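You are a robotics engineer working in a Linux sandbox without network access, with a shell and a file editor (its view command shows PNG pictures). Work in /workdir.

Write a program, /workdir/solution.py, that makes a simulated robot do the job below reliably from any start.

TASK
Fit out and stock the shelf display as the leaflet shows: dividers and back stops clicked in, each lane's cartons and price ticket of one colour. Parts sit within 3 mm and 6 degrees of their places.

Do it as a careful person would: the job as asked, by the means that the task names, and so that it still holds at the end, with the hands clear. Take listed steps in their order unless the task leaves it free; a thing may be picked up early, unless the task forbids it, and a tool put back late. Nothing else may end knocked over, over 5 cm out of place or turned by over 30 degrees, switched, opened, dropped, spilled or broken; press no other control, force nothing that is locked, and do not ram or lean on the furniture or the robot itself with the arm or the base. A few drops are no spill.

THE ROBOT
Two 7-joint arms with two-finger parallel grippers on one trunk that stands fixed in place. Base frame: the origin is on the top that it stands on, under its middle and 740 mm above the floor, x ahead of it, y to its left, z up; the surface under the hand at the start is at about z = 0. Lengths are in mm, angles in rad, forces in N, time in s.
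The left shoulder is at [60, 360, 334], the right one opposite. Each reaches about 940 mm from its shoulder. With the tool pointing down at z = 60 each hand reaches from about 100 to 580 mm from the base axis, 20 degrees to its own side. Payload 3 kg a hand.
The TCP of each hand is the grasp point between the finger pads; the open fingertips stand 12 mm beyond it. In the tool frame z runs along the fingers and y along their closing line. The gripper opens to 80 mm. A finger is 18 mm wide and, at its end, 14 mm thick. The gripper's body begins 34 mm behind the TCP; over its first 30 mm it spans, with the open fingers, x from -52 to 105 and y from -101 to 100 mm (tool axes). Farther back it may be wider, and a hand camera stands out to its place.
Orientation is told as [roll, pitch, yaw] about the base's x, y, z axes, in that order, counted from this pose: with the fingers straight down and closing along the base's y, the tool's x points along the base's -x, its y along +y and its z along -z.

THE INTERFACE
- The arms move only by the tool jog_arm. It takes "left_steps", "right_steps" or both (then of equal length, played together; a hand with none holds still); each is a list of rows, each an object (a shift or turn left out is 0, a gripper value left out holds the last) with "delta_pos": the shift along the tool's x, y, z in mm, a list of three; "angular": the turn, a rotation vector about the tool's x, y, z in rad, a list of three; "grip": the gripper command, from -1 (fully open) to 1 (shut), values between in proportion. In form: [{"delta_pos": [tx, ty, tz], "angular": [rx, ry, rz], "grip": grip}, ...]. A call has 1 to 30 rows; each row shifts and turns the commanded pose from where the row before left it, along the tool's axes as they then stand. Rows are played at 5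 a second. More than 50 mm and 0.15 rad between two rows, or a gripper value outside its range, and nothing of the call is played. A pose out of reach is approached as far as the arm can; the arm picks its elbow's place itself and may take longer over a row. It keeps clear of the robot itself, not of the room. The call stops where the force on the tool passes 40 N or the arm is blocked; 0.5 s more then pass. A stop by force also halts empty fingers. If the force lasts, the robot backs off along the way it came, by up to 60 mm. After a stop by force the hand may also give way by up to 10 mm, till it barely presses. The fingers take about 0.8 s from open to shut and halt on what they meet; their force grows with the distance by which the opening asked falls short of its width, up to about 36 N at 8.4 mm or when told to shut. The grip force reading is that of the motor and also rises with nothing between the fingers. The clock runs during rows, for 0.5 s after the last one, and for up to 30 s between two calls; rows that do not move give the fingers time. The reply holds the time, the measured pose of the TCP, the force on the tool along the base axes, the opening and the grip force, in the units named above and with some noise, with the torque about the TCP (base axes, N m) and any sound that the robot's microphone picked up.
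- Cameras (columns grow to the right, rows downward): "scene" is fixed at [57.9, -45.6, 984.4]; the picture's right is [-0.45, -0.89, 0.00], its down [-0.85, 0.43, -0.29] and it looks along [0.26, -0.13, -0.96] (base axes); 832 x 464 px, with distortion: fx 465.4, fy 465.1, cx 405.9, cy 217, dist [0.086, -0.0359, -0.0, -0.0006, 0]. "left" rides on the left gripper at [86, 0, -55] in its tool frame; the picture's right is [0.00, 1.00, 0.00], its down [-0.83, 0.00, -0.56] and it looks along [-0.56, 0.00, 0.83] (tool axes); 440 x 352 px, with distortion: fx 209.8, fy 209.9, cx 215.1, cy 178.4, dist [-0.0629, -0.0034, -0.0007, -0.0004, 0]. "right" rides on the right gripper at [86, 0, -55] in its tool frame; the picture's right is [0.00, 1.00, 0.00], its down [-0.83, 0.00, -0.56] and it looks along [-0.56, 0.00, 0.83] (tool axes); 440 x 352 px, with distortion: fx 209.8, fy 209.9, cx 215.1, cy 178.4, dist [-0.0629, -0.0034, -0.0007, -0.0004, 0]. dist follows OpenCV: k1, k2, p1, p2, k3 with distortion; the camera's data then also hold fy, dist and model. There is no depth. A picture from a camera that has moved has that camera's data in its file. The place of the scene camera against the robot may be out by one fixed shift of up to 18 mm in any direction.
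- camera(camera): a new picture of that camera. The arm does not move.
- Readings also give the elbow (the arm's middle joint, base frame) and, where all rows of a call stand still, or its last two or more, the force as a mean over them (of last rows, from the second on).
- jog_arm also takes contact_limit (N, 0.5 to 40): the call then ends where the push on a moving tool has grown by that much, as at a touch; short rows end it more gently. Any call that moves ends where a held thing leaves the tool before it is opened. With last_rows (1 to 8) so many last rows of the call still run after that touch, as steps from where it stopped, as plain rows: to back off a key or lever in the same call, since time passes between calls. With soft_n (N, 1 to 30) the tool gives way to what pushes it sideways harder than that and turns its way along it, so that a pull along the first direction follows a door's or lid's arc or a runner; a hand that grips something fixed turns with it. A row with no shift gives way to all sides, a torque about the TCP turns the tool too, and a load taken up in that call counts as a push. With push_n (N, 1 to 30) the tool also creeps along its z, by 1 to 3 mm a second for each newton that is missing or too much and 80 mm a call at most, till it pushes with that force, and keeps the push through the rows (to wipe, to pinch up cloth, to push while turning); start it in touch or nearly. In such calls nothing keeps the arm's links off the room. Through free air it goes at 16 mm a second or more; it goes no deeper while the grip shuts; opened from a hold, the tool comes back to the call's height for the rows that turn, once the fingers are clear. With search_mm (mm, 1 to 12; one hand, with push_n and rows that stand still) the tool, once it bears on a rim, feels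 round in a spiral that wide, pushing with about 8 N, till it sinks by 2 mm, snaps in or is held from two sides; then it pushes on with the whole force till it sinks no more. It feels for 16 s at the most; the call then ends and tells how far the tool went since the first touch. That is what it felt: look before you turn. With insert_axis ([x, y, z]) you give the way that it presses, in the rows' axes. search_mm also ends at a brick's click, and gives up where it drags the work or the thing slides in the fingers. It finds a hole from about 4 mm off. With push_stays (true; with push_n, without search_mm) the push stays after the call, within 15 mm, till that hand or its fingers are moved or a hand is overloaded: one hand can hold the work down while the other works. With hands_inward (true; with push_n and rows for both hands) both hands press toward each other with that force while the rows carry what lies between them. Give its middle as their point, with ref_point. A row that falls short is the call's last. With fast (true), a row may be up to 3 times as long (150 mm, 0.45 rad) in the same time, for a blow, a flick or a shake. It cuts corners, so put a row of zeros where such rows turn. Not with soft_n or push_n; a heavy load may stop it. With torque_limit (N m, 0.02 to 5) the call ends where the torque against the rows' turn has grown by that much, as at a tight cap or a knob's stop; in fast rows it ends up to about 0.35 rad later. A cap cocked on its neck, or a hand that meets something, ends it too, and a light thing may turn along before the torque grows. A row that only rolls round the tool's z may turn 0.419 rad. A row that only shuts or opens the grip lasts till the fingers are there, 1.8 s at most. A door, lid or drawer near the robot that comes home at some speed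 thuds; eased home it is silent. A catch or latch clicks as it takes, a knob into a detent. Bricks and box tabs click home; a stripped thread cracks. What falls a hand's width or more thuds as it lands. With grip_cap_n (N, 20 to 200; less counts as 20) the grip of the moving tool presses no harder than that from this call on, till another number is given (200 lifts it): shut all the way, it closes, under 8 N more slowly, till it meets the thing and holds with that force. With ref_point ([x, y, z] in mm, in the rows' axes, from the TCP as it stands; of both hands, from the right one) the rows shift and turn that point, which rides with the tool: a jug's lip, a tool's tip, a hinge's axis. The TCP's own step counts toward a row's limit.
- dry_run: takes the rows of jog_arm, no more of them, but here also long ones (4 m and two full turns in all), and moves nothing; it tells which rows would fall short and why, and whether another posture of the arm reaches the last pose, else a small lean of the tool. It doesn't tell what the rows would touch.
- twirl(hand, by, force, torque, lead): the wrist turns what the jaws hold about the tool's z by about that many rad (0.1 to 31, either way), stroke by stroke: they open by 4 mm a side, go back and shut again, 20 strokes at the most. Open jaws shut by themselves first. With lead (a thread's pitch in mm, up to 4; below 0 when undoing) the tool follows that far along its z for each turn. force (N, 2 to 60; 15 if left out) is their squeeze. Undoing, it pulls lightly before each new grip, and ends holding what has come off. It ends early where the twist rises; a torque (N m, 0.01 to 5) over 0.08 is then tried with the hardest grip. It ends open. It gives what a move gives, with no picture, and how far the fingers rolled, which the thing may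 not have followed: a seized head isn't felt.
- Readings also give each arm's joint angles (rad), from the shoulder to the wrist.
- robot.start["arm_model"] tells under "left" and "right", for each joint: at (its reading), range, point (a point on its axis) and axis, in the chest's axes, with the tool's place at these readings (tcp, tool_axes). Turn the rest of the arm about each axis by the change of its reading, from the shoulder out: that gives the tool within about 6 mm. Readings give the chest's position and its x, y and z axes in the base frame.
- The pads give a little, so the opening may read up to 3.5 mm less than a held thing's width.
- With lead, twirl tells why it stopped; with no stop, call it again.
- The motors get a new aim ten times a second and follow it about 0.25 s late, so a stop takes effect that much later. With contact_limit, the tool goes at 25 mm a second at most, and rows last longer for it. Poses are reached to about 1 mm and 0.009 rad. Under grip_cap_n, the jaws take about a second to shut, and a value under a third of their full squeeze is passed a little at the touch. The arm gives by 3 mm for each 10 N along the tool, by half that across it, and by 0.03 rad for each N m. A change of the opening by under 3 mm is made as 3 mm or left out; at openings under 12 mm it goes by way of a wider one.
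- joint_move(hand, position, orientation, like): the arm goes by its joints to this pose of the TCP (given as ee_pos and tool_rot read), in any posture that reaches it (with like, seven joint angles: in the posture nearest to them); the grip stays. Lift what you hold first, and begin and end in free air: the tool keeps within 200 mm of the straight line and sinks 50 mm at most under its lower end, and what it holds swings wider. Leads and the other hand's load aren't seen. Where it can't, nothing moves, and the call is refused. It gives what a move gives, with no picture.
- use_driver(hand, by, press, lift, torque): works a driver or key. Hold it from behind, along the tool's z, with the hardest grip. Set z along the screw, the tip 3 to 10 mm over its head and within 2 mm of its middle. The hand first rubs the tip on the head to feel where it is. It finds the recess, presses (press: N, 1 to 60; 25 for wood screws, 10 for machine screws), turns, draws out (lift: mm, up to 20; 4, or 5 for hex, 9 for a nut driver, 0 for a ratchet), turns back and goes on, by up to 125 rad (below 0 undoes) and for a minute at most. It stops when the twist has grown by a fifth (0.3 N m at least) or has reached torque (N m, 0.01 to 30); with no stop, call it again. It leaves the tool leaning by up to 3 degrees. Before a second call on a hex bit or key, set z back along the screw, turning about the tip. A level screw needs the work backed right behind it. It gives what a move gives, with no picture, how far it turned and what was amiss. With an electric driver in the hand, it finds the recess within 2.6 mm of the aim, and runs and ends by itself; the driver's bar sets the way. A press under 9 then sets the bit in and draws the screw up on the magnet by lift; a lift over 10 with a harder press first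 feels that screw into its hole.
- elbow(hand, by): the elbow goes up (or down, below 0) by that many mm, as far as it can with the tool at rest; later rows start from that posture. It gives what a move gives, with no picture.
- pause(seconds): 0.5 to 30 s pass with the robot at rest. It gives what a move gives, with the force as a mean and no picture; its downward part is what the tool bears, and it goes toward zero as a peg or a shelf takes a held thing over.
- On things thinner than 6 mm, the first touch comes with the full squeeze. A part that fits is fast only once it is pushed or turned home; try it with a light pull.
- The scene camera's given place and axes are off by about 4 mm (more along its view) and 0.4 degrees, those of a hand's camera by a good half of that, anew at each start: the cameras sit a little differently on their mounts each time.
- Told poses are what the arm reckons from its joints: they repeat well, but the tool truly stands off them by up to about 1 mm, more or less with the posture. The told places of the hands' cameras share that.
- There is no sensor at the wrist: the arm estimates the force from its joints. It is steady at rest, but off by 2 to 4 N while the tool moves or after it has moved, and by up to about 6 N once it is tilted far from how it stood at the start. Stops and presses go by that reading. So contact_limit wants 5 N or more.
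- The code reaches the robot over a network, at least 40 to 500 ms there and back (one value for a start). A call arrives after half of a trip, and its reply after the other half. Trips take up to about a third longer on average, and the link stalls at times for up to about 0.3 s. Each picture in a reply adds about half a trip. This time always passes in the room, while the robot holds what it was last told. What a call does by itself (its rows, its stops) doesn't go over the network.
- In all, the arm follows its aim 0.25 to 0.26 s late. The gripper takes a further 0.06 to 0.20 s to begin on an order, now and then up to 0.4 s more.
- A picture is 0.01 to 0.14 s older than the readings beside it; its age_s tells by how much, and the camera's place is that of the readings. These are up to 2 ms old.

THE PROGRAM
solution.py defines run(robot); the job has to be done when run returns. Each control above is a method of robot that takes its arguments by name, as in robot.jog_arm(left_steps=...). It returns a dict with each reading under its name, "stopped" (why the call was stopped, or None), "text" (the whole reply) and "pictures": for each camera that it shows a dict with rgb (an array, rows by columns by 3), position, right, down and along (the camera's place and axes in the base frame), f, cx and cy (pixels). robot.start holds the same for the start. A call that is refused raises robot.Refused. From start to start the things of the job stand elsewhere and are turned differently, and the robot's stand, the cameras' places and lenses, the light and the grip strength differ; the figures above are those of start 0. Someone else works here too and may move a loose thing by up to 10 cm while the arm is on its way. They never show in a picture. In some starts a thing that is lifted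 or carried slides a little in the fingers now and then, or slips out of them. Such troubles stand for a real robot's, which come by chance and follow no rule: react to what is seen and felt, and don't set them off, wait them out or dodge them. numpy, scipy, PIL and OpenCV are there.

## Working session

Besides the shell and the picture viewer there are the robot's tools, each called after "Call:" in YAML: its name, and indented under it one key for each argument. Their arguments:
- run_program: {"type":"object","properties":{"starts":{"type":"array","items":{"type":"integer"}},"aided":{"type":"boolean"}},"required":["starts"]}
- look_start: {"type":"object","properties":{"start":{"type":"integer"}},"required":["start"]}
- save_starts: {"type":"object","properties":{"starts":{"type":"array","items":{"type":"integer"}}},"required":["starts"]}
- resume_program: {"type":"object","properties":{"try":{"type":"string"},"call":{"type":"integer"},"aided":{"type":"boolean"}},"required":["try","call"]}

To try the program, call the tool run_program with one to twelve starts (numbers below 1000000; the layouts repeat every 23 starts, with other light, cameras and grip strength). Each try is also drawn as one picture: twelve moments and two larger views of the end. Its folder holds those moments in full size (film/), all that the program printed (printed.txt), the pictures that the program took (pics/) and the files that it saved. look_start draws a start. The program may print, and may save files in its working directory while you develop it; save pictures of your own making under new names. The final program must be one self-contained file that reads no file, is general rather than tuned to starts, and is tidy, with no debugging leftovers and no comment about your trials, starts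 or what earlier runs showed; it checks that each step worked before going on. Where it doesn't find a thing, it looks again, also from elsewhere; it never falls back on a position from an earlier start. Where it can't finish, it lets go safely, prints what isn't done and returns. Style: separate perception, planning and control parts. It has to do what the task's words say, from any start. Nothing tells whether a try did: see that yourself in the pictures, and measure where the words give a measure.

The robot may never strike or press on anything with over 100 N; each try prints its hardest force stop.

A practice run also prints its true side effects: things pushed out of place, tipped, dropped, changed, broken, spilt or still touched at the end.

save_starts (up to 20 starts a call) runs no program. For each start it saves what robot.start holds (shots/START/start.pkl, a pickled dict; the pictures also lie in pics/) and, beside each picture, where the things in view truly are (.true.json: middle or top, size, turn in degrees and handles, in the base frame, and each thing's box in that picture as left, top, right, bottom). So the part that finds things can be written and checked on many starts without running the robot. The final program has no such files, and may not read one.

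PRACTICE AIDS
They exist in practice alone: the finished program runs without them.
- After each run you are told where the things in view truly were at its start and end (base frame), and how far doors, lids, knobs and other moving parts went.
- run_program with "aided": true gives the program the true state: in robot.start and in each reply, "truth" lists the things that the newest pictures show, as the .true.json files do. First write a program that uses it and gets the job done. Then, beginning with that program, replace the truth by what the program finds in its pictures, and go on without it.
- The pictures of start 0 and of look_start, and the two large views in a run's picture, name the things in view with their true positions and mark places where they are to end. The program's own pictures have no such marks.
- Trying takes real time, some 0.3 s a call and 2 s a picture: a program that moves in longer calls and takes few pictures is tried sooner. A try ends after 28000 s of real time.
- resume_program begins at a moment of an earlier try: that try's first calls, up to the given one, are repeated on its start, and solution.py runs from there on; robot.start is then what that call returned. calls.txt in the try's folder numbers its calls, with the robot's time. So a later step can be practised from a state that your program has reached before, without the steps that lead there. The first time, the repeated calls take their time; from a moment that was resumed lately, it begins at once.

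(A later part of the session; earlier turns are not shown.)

Call:
run_program:
  starts: [57,59,60,61,62,63,64,67,70,75]
  aided: false

```text
start 57: the program ran to its end; ended at 1653 s after 849 calls; force stops 0; side effects: none; picture: runs/044_start57/film.png
truly, at the start (base frame, mm): display base middle [305.0, -140.0, 14.0], turned -90.0 degrees; front fence middle [277.0, -322.0, 27.0], turned -91.0 degrees; price ticket middle [228.0, -396.0, 23.0], turned -91.0 degrees; descaler carton middle [612.0, -508.0, 40.0], turned 17.0 degrees; descaler carton middle [467.0, -395.0, 40.0], turned -76.0 degrees; front fence middle [276.0, -397.0, 27.0], turned -91.0 degrees; price ticket middle [227.0, -471.0, 23.0], turned -91.0 degrees; drain cleaner carton middle [464.0, -75.0, 40.0], turned 23.0 degrees; drain cleaner carton middle [411.0, -586.0, 40.0], turned -124.0 degrees; front fence middle [275.0, -472.0, 27.0], turned -91.0 degrees; price ticket middle [229.0, -321.0, 23.0], turned -91.0 degrees; cistern block carton middle [405.0, -402.0, 40.0], turned -90.0 degrees; cistern block carton middle [474.0, -253.0, 40.0], turned -115.0 degrees; display header middle [323.0, 175.0, 71.0], turned -71.0 degrees; lane divider middle [154.0, 191.0, 33.0], turned -71.0 degrees; lane divider middle [168.0, 147.0, 33.0], turned -71.0 degrees
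truly, at the end (base frame, mm): display base middle [305.0, -141.0, 14.0], turned -89.0 degrees; front fence middle [240.0, -76.0, 26.0], turned -89.0 degrees; price ticket middle [216.0, -75.0, 22.0], turned 90.0 degrees; descaler carton middle [302.0, -74.0, 47.0], turned -89.0 degrees; descaler carton middle [265.0, -75.0, 47.0], turned 91.0 degrees; front fence middle [241.0, -207.0, 26.0], turned -89.0 degrees; price ticket middle [217.0, -142.0, 22.0], turned 91.0 degrees; drain cleaner carton middle [302.0, -140.0, 47.0], turned -89.0 degrees; drain cleaner carton middle [264.0, -141.0, 47.0], turned 91.0 degrees; front fence middle [241.0, -142.0, 26.0], turned 91.0 degrees; price ticket middle [218.0, -208.0, 22.0], turned 90.0 degrees; cistern block carton middle [265.0, -206.0, 47.0], turned -89.0 degrees; cistern block carton middle [304.0, -207.0, 47.0], turned 91.0 degrees; display header middle [391.0, -140.0, 70.0], turned -89.0 degrees; lane divider middle [306.0, -240.0, 32.0], turned -89.0 degrees; lane divider middle [305.0, -174.0, 32.0], turned -89.0 degrees
real 2196 cpu 307 sim 1653 calls 848 setbacks 1 open 0 mem 268

start 59: the program ran to its end; ended at 1549 s after 825 calls; force stops 0; side effects: none; picture: runs/044_start59/film.png
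truly, at the start (base frame, mm): display base middle [246.0, -144.0, 14.0], turned 168.0 degrees; front fence middle [254.0, -340.0, 27.0], turned -87.0 degrees; price ticket middle [210.0, -418.0, 23.0], turned -87.0 degrees; descaler carton middle [313.0, -586.0, 40.0], turned 123.0 degrees; descaler carton middle [593.0, -335.0, 40.0], turned -75.0 degrees; front fence middle [258.0, -415.0, 27.0], turned -87.0 degrees; price ticket middle [214.0, -493.0, 23.0], turned -87.0 degrees; drain cleaner carton middle [459.0, -229.0, 40.0], turned -52.0 degrees; drain cleaner carton middle [438.0, -500.0, 40.0], turned -24.0 degrees; front fence middle [262.0, -490.0, 27.0], turned -87.0 degrees; price ticket middle [206.0, -343.0, 23.0], turned -87.0 degrees; cistern block carton middle [505.0, -397.0, 40.0], turned -56.0 degrees; cistern block carton middle [468.0, -128.0, 40.0], turned 132.0 degrees; display header middle [363.0, 103.0, 71.0], turned -110.0 degrees; lane divider middle [242.0, 222.0, 33.0], turned -110.0 degrees; lane divider middle [226.0, 179.0, 33.0], turned -110.0 degrees
truly, at the end (base frame, mm): display base middle [245.0, -144.0, 14.0], turned 168.0 degrees; front fence middle [323.0, -95.0, 26.0], turned -12.0 degrees; price ticket middle [328.0, -71.0, 22.0], turned -11.0 degrees; descaler carton middle [311.0, -155.0, 47.0], turned 168.0 degrees; descaler carton middle [317.0, -119.0, 47.0], turned -12.0 degrees; front fence middle [258.0, -81.0, 26.0], turned 168.0 degrees; price ticket middle [263.0, -58.0, 22.0], turned -12.0 degrees; drain cleaner carton middle [246.0, -141.0, 47.0], turned -12.0 degrees; drain cleaner carton middle [253.0, -106.0, 47.0], turned -12.0 degrees; front fence middle [194.0, -67.0, 26.0], turned 168.0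 degrees; price ticket middle [198.0, -44.0, 22.0], turned -12.0 degrees; cistern block carton middle [189.0, -92.0, 47.0], turned -12.0 degrees; cistern block carton middle [181.0, -128.0, 47.0], turned 168.0 degrees; display header middle [227.0, -228.0, 70.0], turned 168.0 degrees; lane divider middle [148.0, -123.0, 32.0], turned 168.0 degrees; lane divider middle [342.0, -164.0, 32.0], turned 168.0 degrees
real 2194 cpu 339 sim 1548 calls 821 setbacks 0 open 0 mem 269

start 60: the program ran to its end; ended at 1721 s after 832 calls; force stops 0; side effects: none; picture: runs/044_start60/film.png
truly, at the start (base frame, mm): display base middle [248.0, -21.0, 14.0], turned 10.0 degrees; front fence middle [269.0, -220.0, 27.0], turned -91.0 degrees; price ticket middle [219.0, -294.0, 23.0], turned -91.0 degrees; descaler carton middle [388.0, -491.0, 40.0], turned 118.0 degrees; descaler carton middle [506.0, -308.0, 40.0], turned -78.0 degrees; front fence middle [267.0, -295.0, 27.0], turned -91.0 degrees; price ticket middle [217.0, -369.0, 23.0], turned -91.0 degrees; drain cleaner carton middle [417.0, 58.0, 40.0], turned -76.0 degrees; drain cleaner carton middle [522.0, -395.0, 40.0], turned -56.0 degrees; front fence middle [265.0, -370.0, 27.0], turned -91.0 degrees; price ticket middle [221.0, -219.0, 23.0], turned -91.0 degrees; cistern block carton middle [411.0, -278.0, 40.0], turned -118.0 degrees; cistern block carton middle [490.0, -219.0, 40.0], turned -84.0 degrees; display header middle [407.0, 286.0, 71.0], turned -74.0 degrees; lane divider middle [239.0, 310.0, 33.0], turned -74.0 degrees; lane divider middle [252.0, 266.0, 33.0], turned -74.0 degrees
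truly, at the end (base frame, mm): display base middle [277.0, -50.0, 14.0], turned 10.0 degrees; front fence middle [220.0, -110.0, 15.0], turned -169.0 degrees; price ticket middle [227.0, -149.0, 22.0], turned -170.0 degrees; descaler carton middle [388.0, -491.0, 40.0], turned 118.0 degrees; descaler carton middle [212.0, -65.0, 47.0], turned -170.0 degrees; front fence middle [353.0, -102.0, 26.0], turned 10.0 degrees; price ticket middle [293.0, -137.0, 22.0], turned -170.0 degrees; drain cleaner carton middle [283.0, -88.0, 47.0], turned 11.0 degrees; drain cleaner carton middle [277.0, -53.0, 47.0], turned -170.0 degrees; front fence middle [288.0, -113.0, 26.0], turned -170.0 degrees; price ticket middle [358.0, -125.0, 22.0], turned 11.0 degrees; cistern block carton middle [342.0, -40.0, 47.0], turned -170.0 degrees; cistern block carton middle [348.0, -76.0, 47.0], turned -170.0 degrees; display header middle [261.0, 34.0, 70.0], turned 10.0 degrees; lane divider middle [374.0, -32.0, 32.0], turned 11.0 degrees; lane divider middle [309.0, -44.0, 32.0], turned 11.0 degrees
real 2309 cpu 424 sim 1721 calls 832 setbacks 3 open 2 mem 270

start 61: the program ran to its end; ended at 1702 s after 922 calls; force stops 0; side effects: none; picture: runs/044_start61/film.png
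truly, at the start (base frame, mm): display base middle [305.0, -340.0, 14.0], turned -90.0 degrees; front fence middle [197.0, -549.0, 27.0], turned -93.0 degrees; price ticket middle [145.0, -621.0, 23.0], turned -93.0 degrees; descaler carton middle [542.0, -755.0, 40.0], turned -2.0 degrees; descaler carton middle [447.0, -520.0, 40.0], turned -65.0 degrees; front fence middle [193.0, -624.0, 27.0], turned -93.0 degrees; price ticket middle [141.0, -696.0, 23.0], turned -93.0 degrees; drain cleaner carton middle [349.0, -543.0, 40.0], turned -106.0 degrees; drain cleaner carton middle [374.0, -797.0, 40.0], turned 95.0 degrees; front fence middle [188.0, -699.0, 27.0], turned -93.0 degrees; price ticket middle [149.0, -547.0, 23.0], turned -93.0 degrees; cistern block carton middle [460.0, -619.0, 40.0], turned -117.0 degrees; cistern block carton middle [464.0, -410.0, 40.0], turned 65.0 degrees; display header middle [322.0, -103.0, 71.0], turned -89.0 degrees; lane divider middle [166.0, -36.0, 33.0], turned -89.0 degrees; lane divider middle [167.0, -82.0, 33.0], turned -89.0 degrees
truly, at the end (base frame, mm): display base middle [368.0, -339.0, 14.0], turned -90.0 degrees; front fence middle [303.0, -339.0, 26.0], turned -90.0 degrees; descaler carton middle [328.0, -273.0, 47.0], turned -90.0 degrees; descaler carton middle [366.0, -274.0, 47.0], turned 90.0 degrees; front fence middle [304.0, -405.0, 26.0], turned -90.0 degrees; price ticket middle [280.0, -339.0, 22.0], turned -90.0 degrees; drain cleaner carton middle [365.0, -339.0, 47.0], turned -90.0 degrees; drain cleaner carton middle [329.0, -339.0, 47.0], turned -90.0 degrees; price ticket middle [280.0, -406.0, 22.0], turned 90.0 degrees; cistern block carton middle [366.0, -406.0, 47.0],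 turned 90.0 degrees; cistern block carton middle [328.0, -404.0, 47.0], turned -90.0 degrees; display header middle [456.0, -340.0, 70.0], turned -90.0 degrees; lane divider middle [368.0, -240.0, 32.0], turned -90.0 degrees; lane divider middle [368.0, -306.0, 32.0], turned -90.0 degrees; lane divider middle [368.0, -372.0, 32.0], turned -90.0 degrees; lane divider middle [368.0, -438.0, 32.0], turned -90.0 degrees
real 2300 cpu 332 sim 1702 calls 912 setbacks 1 open 0 mem 269

start 62: the program ran to its end; ended at 1978 s after 1068 calls; force stops 0; side effects: none; picture: runs/044_start62/film.png
truly, at the start (base frame, mm): display base middle [209.0, -35.0, 14.0], turned 163.0 degrees; front fence middle [248.0, -238.0, 27.0], turned -97.0 degrees; price ticket middle [192.0, -306.0, 23.0], turned -97.0 degrees; descaler carton middle [251.0, -488.0, 40.0], turned -155.0 degrees; descaler carton middle [554.0, -292.0, 40.0], turned -106.0 degrees; front fence middle [239.0, -312.0, 27.0], turned -97.0 degrees; drain cleaner carton middle [408.0, 0.0, 40.0], turned 122.0 degrees; drain cleaner carton middle [406.0, -398.0, 40.0], turned 11.0 degrees; front fence middle [230.0, -386.0, 27.0], turned -97.0 degrees; price ticket middle [201.0, -232.0, 23.0], turned -97.0 degrees; cistern block carton middle [421.0, -281.0, 40.0], turned 29.0 degrees; cistern block carton middle [404.0, -159.0, 40.0], turned -27.0 degrees; display header middle [399.0, 257.0, 71.0], turned -80.0 degrees; lane divider middle [234.0, 298.0, 33.0], turned -80.0 degrees; lane divider middle [242.0, 253.0, 33.0], turned -80.0 degrees; lane divider middle [250.0, 207.0, 33.0], turned -80.0 degrees
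truly, at the end (base frame, mm): display base middle [249.0, -51.0, 14.0], turned -178.0 degrees; front fence middle [312.0, 15.0, 26.0], turned -178.0 degrees; price ticket middle [311.0, 39.0, 22.0], turned 2.0 degrees; descaler carton middle [313.0, -11.0, 47.0], turned 2.0 degrees; descaler carton middle [314.0, -46.0, 47.0], turned 2.0 degrees; front fence middle [181.0, 10.0, 26.0], turned -178.0 degrees; price ticket middle [246.0, 36.0, 22.0], turned 2.0 degrees; drain cleaner carton middle [248.0, -14.0, 47.0], turned -178.0 degrees; drain cleaner carton middle [251.0, -49.0, 47.0], turned -178.0 degrees; front fence middle [247.0, 12.0, 26.0], turned 2.0 degrees; price ticket middle [180.0, 34.0, 22.0], turned 2.0 degrees; cistern block carton middle [183.0, -52.0, 47.0], turned -177.0 degrees; cistern block carton middle [183.0, -15.0, 47.0], turned 2.0 degrees; display header middle [252.0, -137.0, 70.0], turned -178.0 degrees; lane divider middle [150.0, -55.0, 32.0], turned -178.0 degrees; lane divider middle [348.0, -48.0, 32.0], turned -178.0 degrees
real 2518 cpu 332 sim 1978 calls 1066 setbacks 10 open 0 mem 268

start 63: the program ran to its end; ended at 2144 s after 975 calls; force stops 0; side effects: none; picture: runs/044_start63/film.png
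truly, at the start (base frame, mm): display base middle [295.0, -324.0, 14.0], turned -12.0 degrees; front fence middle [209.0, -514.0, 27.0], turned -106.0 degrees; price ticket middle [141.0, -572.0, 23.0], turned -106.0 degrees; descaler carton middle [617.0, -747.0, 40.0], turned -150.0 degrees; descaler carton middle [561.0, -581.0, 40.0], turned -61.0 degrees; front fence middle [188.0, -586.0, 27.0], turned -106.0 degrees; price ticket middle [121.0, -644.0, 23.0], turned -106.0 degrees; drain cleaner carton middle [364.0, -525.0, 40.0], turned -68.0 degrees; drain cleaner carton middle [444.0, -729.0, 40.0], turned -21.0 degrees; front fence middle [167.0, -658.0, 27.0], turned -106.0 degrees; price ticket middle [162.0, -500.0, 23.0], turned -106.0 degrees; cistern block carton middle [370.0, -665.0, 40.0], turned -61.0 degrees; cistern block carton middle [425.0, -577.0, 40.0], turned -95.0 degrees; display header middle [464.0, -56.0, 71.0], turned -86.0 degrees; lane divider middle [305.0, 3.0, 33.0], turned -86.0 degrees; lane divider middle [308.0, -43.0, 33.0], turned -86.0 degrees
truly, at the end (base frame, mm): display base middle [357.0, -298.0, 14.0], turned -7.0 degrees; front fence middle [346.0, -361.0, 31.0], turned -7.0 degrees; price ticket middle [280.0, -377.0, 22.0], turned 173.0 degrees; descaler carton middle [290.0, -292.0, 47.0], turned 174.0 degrees; descaler carton middle [287.0, -329.0, 47.0], turned -7.0 degrees; front fence middle [412.0, -369.0, 31.0], turned -7.0 degrees; price ticket middle [346.0, -385.0, 22.0], turned -7.0 degrees; drain cleaner carton middle [356.0, -300.0, 47.0], turned -7.0 degrees; drain cleaner carton middle [353.0, -337.0, 47.0], turned 173.0 degrees; front fence middle [284.0, -353.0, 26.0], turned -7.0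 degrees; price ticket middle [412.0, -393.0, 22.0], turned 173.0 degrees; cistern block carton middle [422.0, -308.0, 47.0], turned 173.0 degrees; cistern block carton middle [418.0, -344.0, 47.0], turned 173.0 degrees; display header middle [367.0, -212.0, 70.0], turned -7.0 degrees; lane divider middle [455.0, -309.0, 32.0], turned -7.0 degrees; lane divider middle [258.0, -286.0, 32.0], turned -7.0 degrees
real 2720 cpu 434 sim 2144 calls 971 setbacks 9 open 0 mem 294

start 64: the program ran to its end; ended at 1903 s after 881 calls; force stops 0; side effects: none; picture: runs/044_start64/film.png
truly, at the start (base frame, mm): display base middle [242.0, -75.0, 14.0], turned 90.0 degrees; front fence middle [254.0, -245.0, 27.0], turned -95.0 degrees; price ticket middle [200.0, -316.0, 23.0], turned -95.0 degrees; descaler carton middle [402.0, -241.0, 40.0], turned -63.0 degrees; front fence middle [248.0, -320.0, 27.0], turned -95.0 degrees; drain cleaner carton middle [418.0, -104.0, 40.0], turned -109.0 degrees; drain cleaner carton middle [333.0, -523.0, 40.0], turned 14.0 degrees; front fence middle [242.0, -394.0, 27.0], turned -95.0 degrees; price ticket middle [206.0, -241.0, 23.0], turned -95.0 degrees; cistern block carton middle [401.0, -344.0, 40.0], turned 20.0 degrees; cistern block carton middle [467.0, -224.0, 40.0], turned -106.0 degrees; display header middle [454.0, 169.0, 71.0], turned -96.0 degrees; lane divider middle [308.0, 255.0, 33.0], turned -96.0 degrees; lane divider middle [303.0, 209.0, 33.0], turned -96.0 degrees; lane divider middle [298.0, 164.0, 33.0], turned -96.0 degrees; lane divider middle [293.0, 118.0, 33.0], turned -96.0 degrees
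truly, at the end (base frame, mm): display base middle [241.0, -75.0, 14.0], turned 89.0 degrees; price ticket middle [329.0, -143.0, 22.0], turned -91.0 degrees; descaler carton middle [280.0, -141.0, 47.0], turned -90.0 degrees; descaler carton middle [242.0, -142.0, 47.0], turned -91.0 degrees; price ticket middle [329.0, -77.0, 22.0], turned -91.0 degrees; drain cleaner carton middle [280.0, -76.0, 47.0], turned -91.0 degrees; drain cleaner carton middle [244.0, -75.0, 47.0], turned 90.0 degrees; price ticket middle [330.0, -10.0, 22.0], turned 89.0 degrees; cistern block carton middle [281.0, -10.0, 47.0], turned 89.0 degrees; cistern block carton middle [244.0, -9.0, 47.0], turned -91.0 degrees; display header middle [157.0, -74.0, 70.0], turned 89.0 degrees; lane divider middle [241.0, -108.0, 32.0], turned 89.0 degrees; lane divider middle [240.0, -174.0, 32.0], turned 89.0 degrees; lane divider middle [242.0, -42.0, 32.0], turned 89.0 degrees; lane divider middle [242.0, 24.0, 32.0], turned 89.0 degrees; back stop middle [207.0, -141.0, 36.0], turned 89.0 degrees
real 2393 cpu 312 sim 1903 calls 880 setbacks 3 open 0 mem 304

start 67: the program ran to its end; ended at 1815 s after 907 calls; force stops 0; side effects: none; picture: runs/044_start67/film.png
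truly, at the start (base frame, mm): display base middle [349.0, -158.0, 14.0], turned -93.0 degrees; front fence middle [263.0, -327.0, 27.0], turned -90.0 degrees; descaler carton middle [345.0, -570.0, 40.0], turned 169.0 degrees; descaler carton middle [480.0, -418.0, 40.0], turned -110.0 degrees; front fence middle [263.0, -402.0, 27.0], turned -90.0 degrees; drain cleaner carton middle [402.0, -325.0, 40.0], turned -87.0 degrees; drain cleaner carton middle [519.0, -506.0, 40.0], turned -55.0 degrees; front fence middle [263.0, -477.0, 27.0], turned -90.0 degrees; price ticket middle [215.0, -327.0, 23.0], turned -90.0 degrees; cistern block carton middle [406.0, -427.0, 40.0], turned -82.0 degrees; cistern block carton middle [505.0, -322.0, 40.0], turned -86.0 degrees; display header middle [324.0, 168.0, 71.0], turned -69.0 degrees; lane divider middle [154.0, 176.0, 33.0], turned -69.0 degrees; lane divider middle [171.0, 133.0, 33.0], turned -69.0 degrees; lane divider middle [187.0, 90.0, 33.0], turned -69.0 degrees; lane divider middle [204.0, 48.0, 33.0], turned -69.0 degrees
truly, at the end (base frame, mm): display base middle [348.0, -158.0, 14.0], turned -93.0 degrees; front fence middle [289.0, -89.0, 26.0], turned -94.0 degrees; price ticket middle [264.0, -86.0, 22.0], turned 86.0 degrees; descaler carton middle [312.0, -89.0, 47.0], turned -93.0 degrees; descaler carton middle [350.0, -92.0, 47.0], turned 86.0 degrees; front fence middle [281.0, -220.0, 26.0], turned 86.0 degrees; price ticket middle [260.0, -153.0, 22.0], turned 87.0 degrees; drain cleaner carton middle [308.0, -156.0, 47.0], turned 87.0 degrees; drain cleaner carton middle [346.0, -159.0, 47.0], turned 87.0 degrees; front fence middle [284.0, -155.0, 26.0], turned -94.0 degrees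; price ticket middle [257.0, -219.0, 22.0], turned 86.0 degrees; cistern block carton middle [307.0, -222.0, 47.0], turned -93.0 degrees; cistern block carton middle [342.0, -224.0, 47.0], turned 86.0 degrees; display header middle [434.0, -163.0, 70.0], turned -93.0 degrees; lane divider middle [342.0, -257.0, 32.0], turned -93.0 degrees; lane divider middle [354.0, -59.0, 32.0], turned -93.0 degrees
real 2322 cpu 324 sim 1815 calls 906 setbacks 5 open 0 mem 268

start 70: the program ran to its end; ended at 1767 s after 916 calls; force stops 0; side effects: none; picture: runs/044_start70/film.png
truly, at the start (base frame, mm): display base middle [350.0, -154.0, 14.0], turned 178.0 degrees; front fence middle [242.0, -364.0, 27.0], turned -102.0 degrees; price ticket middle [180.0, -428.0, 23.0], turned -102.0 degrees; descaler carton middle [466.0, -528.0, 40.0], turned 89.0 degrees; descaler carton middle [469.0, -419.0, 40.0], turned -93.0 degrees; front fence middle [227.0, -438.0, 27.0], turned -102.0 degrees; price ticket middle [165.0, -502.0, 23.0], turned -102.0 degrees; drain cleaner carton middle [384.0, -327.0, 40.0], turned -78.0 degrees; drain cleaner carton middle [401.0, -476.0, 40.0], turned -140.0 degrees; front fence middle [212.0, -511.0, 27.0], turned -102.0 degrees; price ticket middle [194.0, -355.0, 23.0], turned -102.0 degrees; cistern block carton middle [405.0, -402.0, 40.0], turned -90.0 degrees; cistern block carton middle [449.0, -301.0, 40.0], turned -85.0 degrees; display header middle [445.0, 100.0, 71.0], turned -93.0 degrees; lane divider middle [294.0, 178.0, 33.0], turned -93.0 degrees; lane divider middle [291.0, 132.0, 33.0], turned -93.0 degrees
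truly, at the end (base frame, mm): display base middle [350.0, -153.0, 14.0], turned 178.0 degrees; front fence middle [417.0, -91.0, 26.0], turned -1.0 degrees; price ticket middle [419.0, -67.0, 22.0], turned -2.0 degrees; descaler carton middle [416.0, -153.0, 47.0], turned 179.0 degrees; descaler carton middle [417.0, -116.0, 47.0], turned -2.0 degrees; front fence middle [351.0, -89.0, 26.0], turned 178.0 degrees; price ticket middle [351.0, -49.0, 9.0], turned -2.0 degrees; drain cleaner carton middle [352.0, -113.0, 47.0], turned -2.0 degrees; drain cleaner carton middle [350.0, -150.0, 47.0], turned -1.0 degrees; front fence middle [286.0, -87.0, 26.0], turned -2.0 degrees; price ticket middle [286.0, -64.0, 22.0], turned -2.0 degrees; cistern block carton middle [285.0, -112.0, 47.0], turned -1.0 degrees; cistern block carton middle [284.0, -150.0, 47.0], turned -1.0 degrees; display header middle [347.0, -239.0, 70.0], turned 178.0 degrees; lane divider middle [449.0, -156.0, 32.0], turned 178.0 degrees; lane divider middle [383.0, -154.0, 32.0], turned 178.0 degrees
real 2376 cpu 390 sim 1767 calls 913 setbacks 9 open 0 mem 299

start 75: the program ran to its end; ended at 2241 s after 1010 calls; force stops 0; side effects: none; picture: runs/044_start75/film.png
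truly, at the start (base frame, mm): display base middle [305.0, -140.0, 14.0], turned -90.0 degrees; front fence middle [266.0, -314.0, 27.0], turned -87.0 degrees; descaler carton middle [78.0, -534.0, 40.0], turned -145.0 degrees; descaler carton middle [551.0, -402.0, 40.0], turned -69.0 degrees; front fence middle [270.0, -389.0, 27.0], turned -87.0 degrees; price ticket middle [225.0, -466.0, 23.0], turned -87.0 degrees; drain cleaner carton middle [460.0, -273.0, 40.0], turned -88.0 degrees; drain cleaner carton middle [453.0, -591.0, 40.0], turned 147.0 degrees; front fence middle [273.0, -463.0, 27.0], turned -87.0 degrees; price ticket middle [218.0, -316.0, 23.0], turned -87.0 degrees; cistern block carton middle [465.0, -366.0, 40.0], turned -108.0 degrees; cistern block carton middle [461.0, -148.0, 40.0], turned 168.0 degrees; display header middle [390.0, 154.0, 71.0], turned -92.0 degrees; lane divider middle [234.0, 137.0, 33.0], turned -92.0 degrees; lane divider middle [233.0, 91.0, 33.0], turned -92.0 degrees; back stop middle [330.0, -311.0, 37.0], turned -87.0 degrees
truly, at the end (base frame, mm): display base middle [304.0, -140.0, 14.0], turned -90.0 degrees; front fence middle [240.0, -206.0, 26.0], turned -89.0 degrees; price ticket middle [216.0, -140.0, 22.0], turned 90.0 degrees; drain cleaner carton middle [301.0, -140.0, 47.0], turned 90.0 degrees; drain cleaner carton middle [266.0, -141.0, 47.0], turned 91.0 degrees; price ticket middle [216.0, -206.0, 22.0], turned -90.0 degrees; cistern block carton middle [302.0, -206.0, 47.0], turned 90.0 degrees; cistern block carton middle [264.0, -206.0, 47.0], turned -90.0 degrees; lane divider middle [305.0, -239.0, 32.0], turned -90.0 degrees; lane divider middle [304.0, -173.0, 32.0], turned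 -90.0 degrees; back stop middle [338.0, -140.0, 36.0], turned -90.0 degrees
real 2711 cpu 411 sim 2241 calls 1007 setbacks 11 open 0 mem 269
```

```bash
cd /workdir; for s in 60 63 70 75 62; do echo "== $s"; dev/sb.sh 44 $s 32; done
```

```text
== 60

289 ! left arm was stopped (left hand): the held thing left the tool
289 ! fence slipped out of the fingers
311 = fence [216 -91 8 -169 73] 
373 SEARCH []
563 ! orange carton slipped out of the fingers
577 = orange carton [415 60 0 -73 0] 
613 SEARCH []
== 63

62 ! divider slipped out of the fingers
72 = divider [307 3 8 -86 0] 
237 ! back stop needs another grasp
246 = back stop [270 -531 8 -105 0] 
368 ! fence did not go home
403 ! fence slipped out of the fingers
441 = fence [206 -513 8 -107 0] 
471 ! fence did not go home
800 ! orange ticket slipped out of the fingers
810 = orange ticket [108 -642 11 -116 103] 
835 ! orange ticket needs another way down
846 ! orange ticket is not seen to stand as it was put
858 = orange ticket [139 -80 1 89 90] 
858 CARRY orange ticket [139 -80 1 89 90] HO
900 ! orange ticket needs another way down
== 70

74 ! divider needs another way down
110 ! left hand was stopped on its way down
110 ! divider slipped out of the fingers
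124 = divider [317 -153 7 178 0] 
260 CARRY back stop [255 -436 25 84 90] HO
333 ! fence needs another way down
788 ! green ticket needs another way down
802 ! green ticket did not go home
806 ! green ticket needs another way down
809 ! left hand was stopped on its way down
809 ! green ticket slipped out of the fingers
823 FIND tray None m0.18 n359
823 = green ticket [286 -63 7 178 0] 
== 75

223 ! back stop is not seen where it was
242 = back stop [299 -406 8 -90 0] 
326 ! fence slipped out of the fingers
334 = fence [269 -381 8 -87 0] 
427 ! blue carton needs another way down
434 ! blue carton did not go home x3
477 ! blue carton needs another grasp
584 ! orange carton is not seen to stand as it was put
783 ! blue ticket needs another way down
915 = green ticket [219 -208 6 -90 7] unseated 
934 ! green ticket needs another way down
960 = green ticket [220 -208 6 -89 7] unseated 
979 ! green ticket needs another way down
== 62

66 ! right hand was stopped on its way down
66 ! divider slipped out of the fingers
81 = divider [348 -46 22 15 94] 
102 ! right hand was stopped on its way down x2
141 ! divider needs another way down
146 ! right hand was stopped on its way down x2
182 ! divider needs another way down
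287 CARRY divider [540 -457 3 0 90] HO
444 CARRY back stop [326 -252 25 -143 90] HO
576 ! fence needs another way down
933 ! blue ticket needs another way down
```

View /workdir/runs/044_start75/film.png

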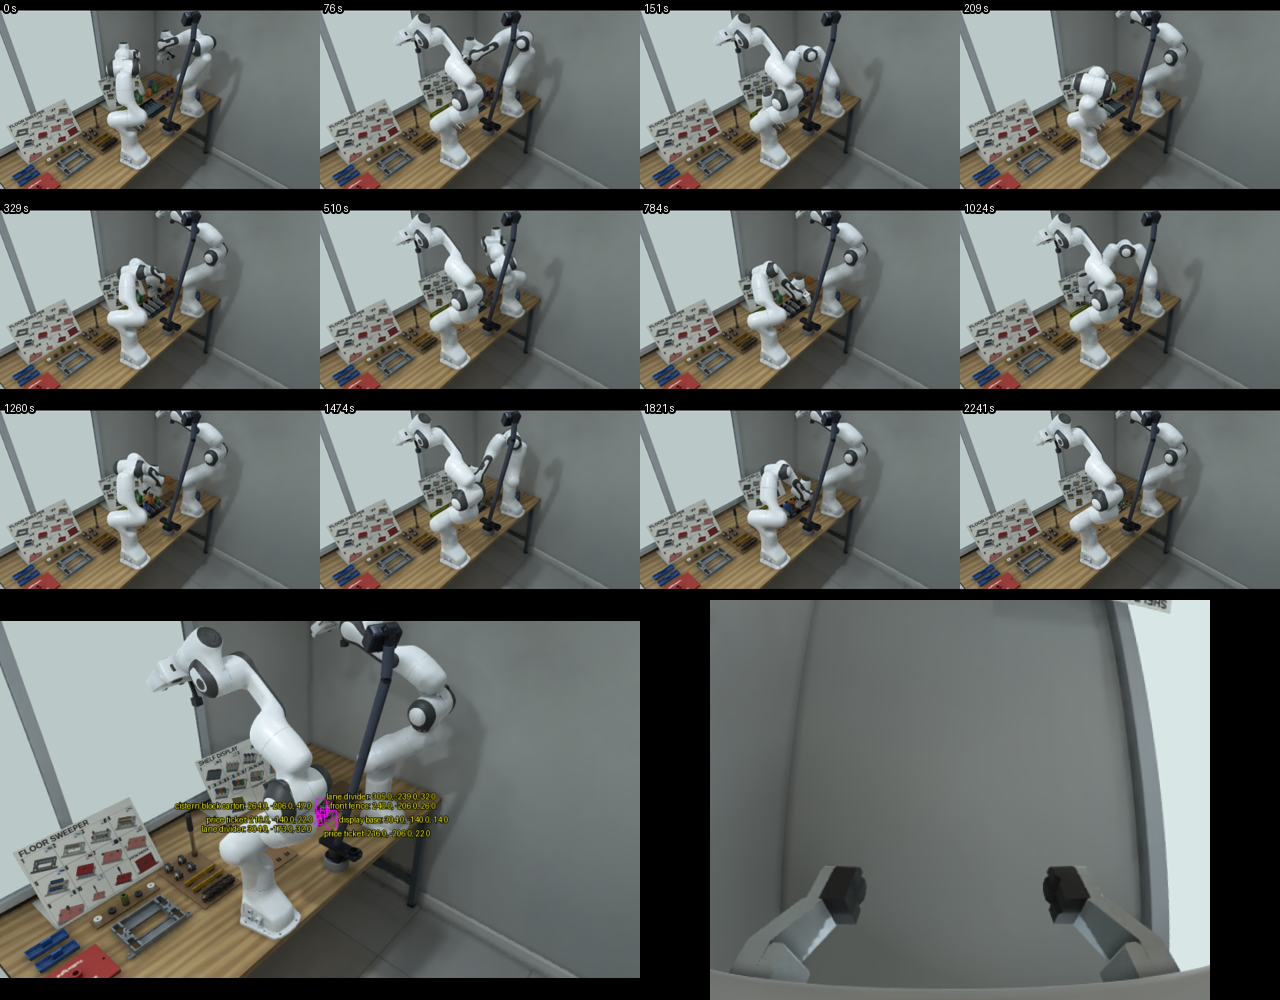

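```bash
cd /workdir; ls; ls src dev; wc -l src/*.py; dev/sb.sh 44 63 60
```

```text
__pycache__
dev
pics
runs
shots
solution.py
src
start0
trace.txt
dev:
acc.py
alarms.py
build.sh
calls.py
cam.py
cases
divplan.py
drop.py
dry.py
embed.py
ev.sh
evalcases.py
expA.py
expB.py
expC.py
feas.py
fing.py
geo.pkl
geo.py
head.py
held.py
held0.pkl
held1.pkl
held38.pkl
heldev.py
heldset.py
heldset2.py
hook.py
ins.py
jumps.py
k0.py
kin.py
lay
load.py
map.py
mcdrop.py
mcrake.py
mkcases.py
mock.py
p16.py
p17.py
p18.py
p19.py
p20.py
p23.py
p29.py
p33.py
p40.py
p41.py
plan.py
plancase.py
probe2.py
probe_lib.py
res.sh
resume.py
sb.sh
simall.py
sub.py
survey0.py
survey1.py
t1.py
t2.py
t3.py
tick.py
tick2.py
tops.py
touch.py
tr.py
trace.py
tx.sh
view.py
why.py

src:
a_geometry.py
b_robot.py
c_edges.py
d_models.py
e_finding.py
e_workplace.py
e_zwatch.py
f_motion.py
g_grasps.py
g_routes.py
g_tasks.py
h_rig.py
i_arms.py
k_handler.py
l_job.py
   213 src/a_geometry.py
   144 src/b_robot.py
   336 src/c_edges.py
   221 src/d_models.py
   295 src/e_finding.py
   205 src/e_workplace.py
   229 src/e_zwatch.py
   161 src/f_motion.py
   276 src/g_grasps.py
   250 src/g_routes.py
   213 src/g_tasks.py
   106 src/h_rig.py
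   142 src/i_arms.py
   341 src/k_handler.py
   134 src/l_job.py
  3266 total

62 ! divider slipped out of the fingers
72 = divider [307 3 8 -86 0] 
237 ! back stop needs another grasp
246 = back stop [270 -531 8 -105 0] 
368 ! fence did not go home
403 ! fence slipped out of the fingers
441 = fence [206 -513 8 -107 0] 
471 ! fence did not go home
800 ! orange ticket slipped out of the fingers
810 = orange ticket [108 -642 11 -116 103] 
835 ! orange ticket needs another way down
846 ! orange ticket is not seen to stand as it was put
858 = orange ticket [139 -80 1 89 90] 
858 CARRY orange ticket [139 -80 1 89 90] HO
900 ! orange ticket needs another way down
```

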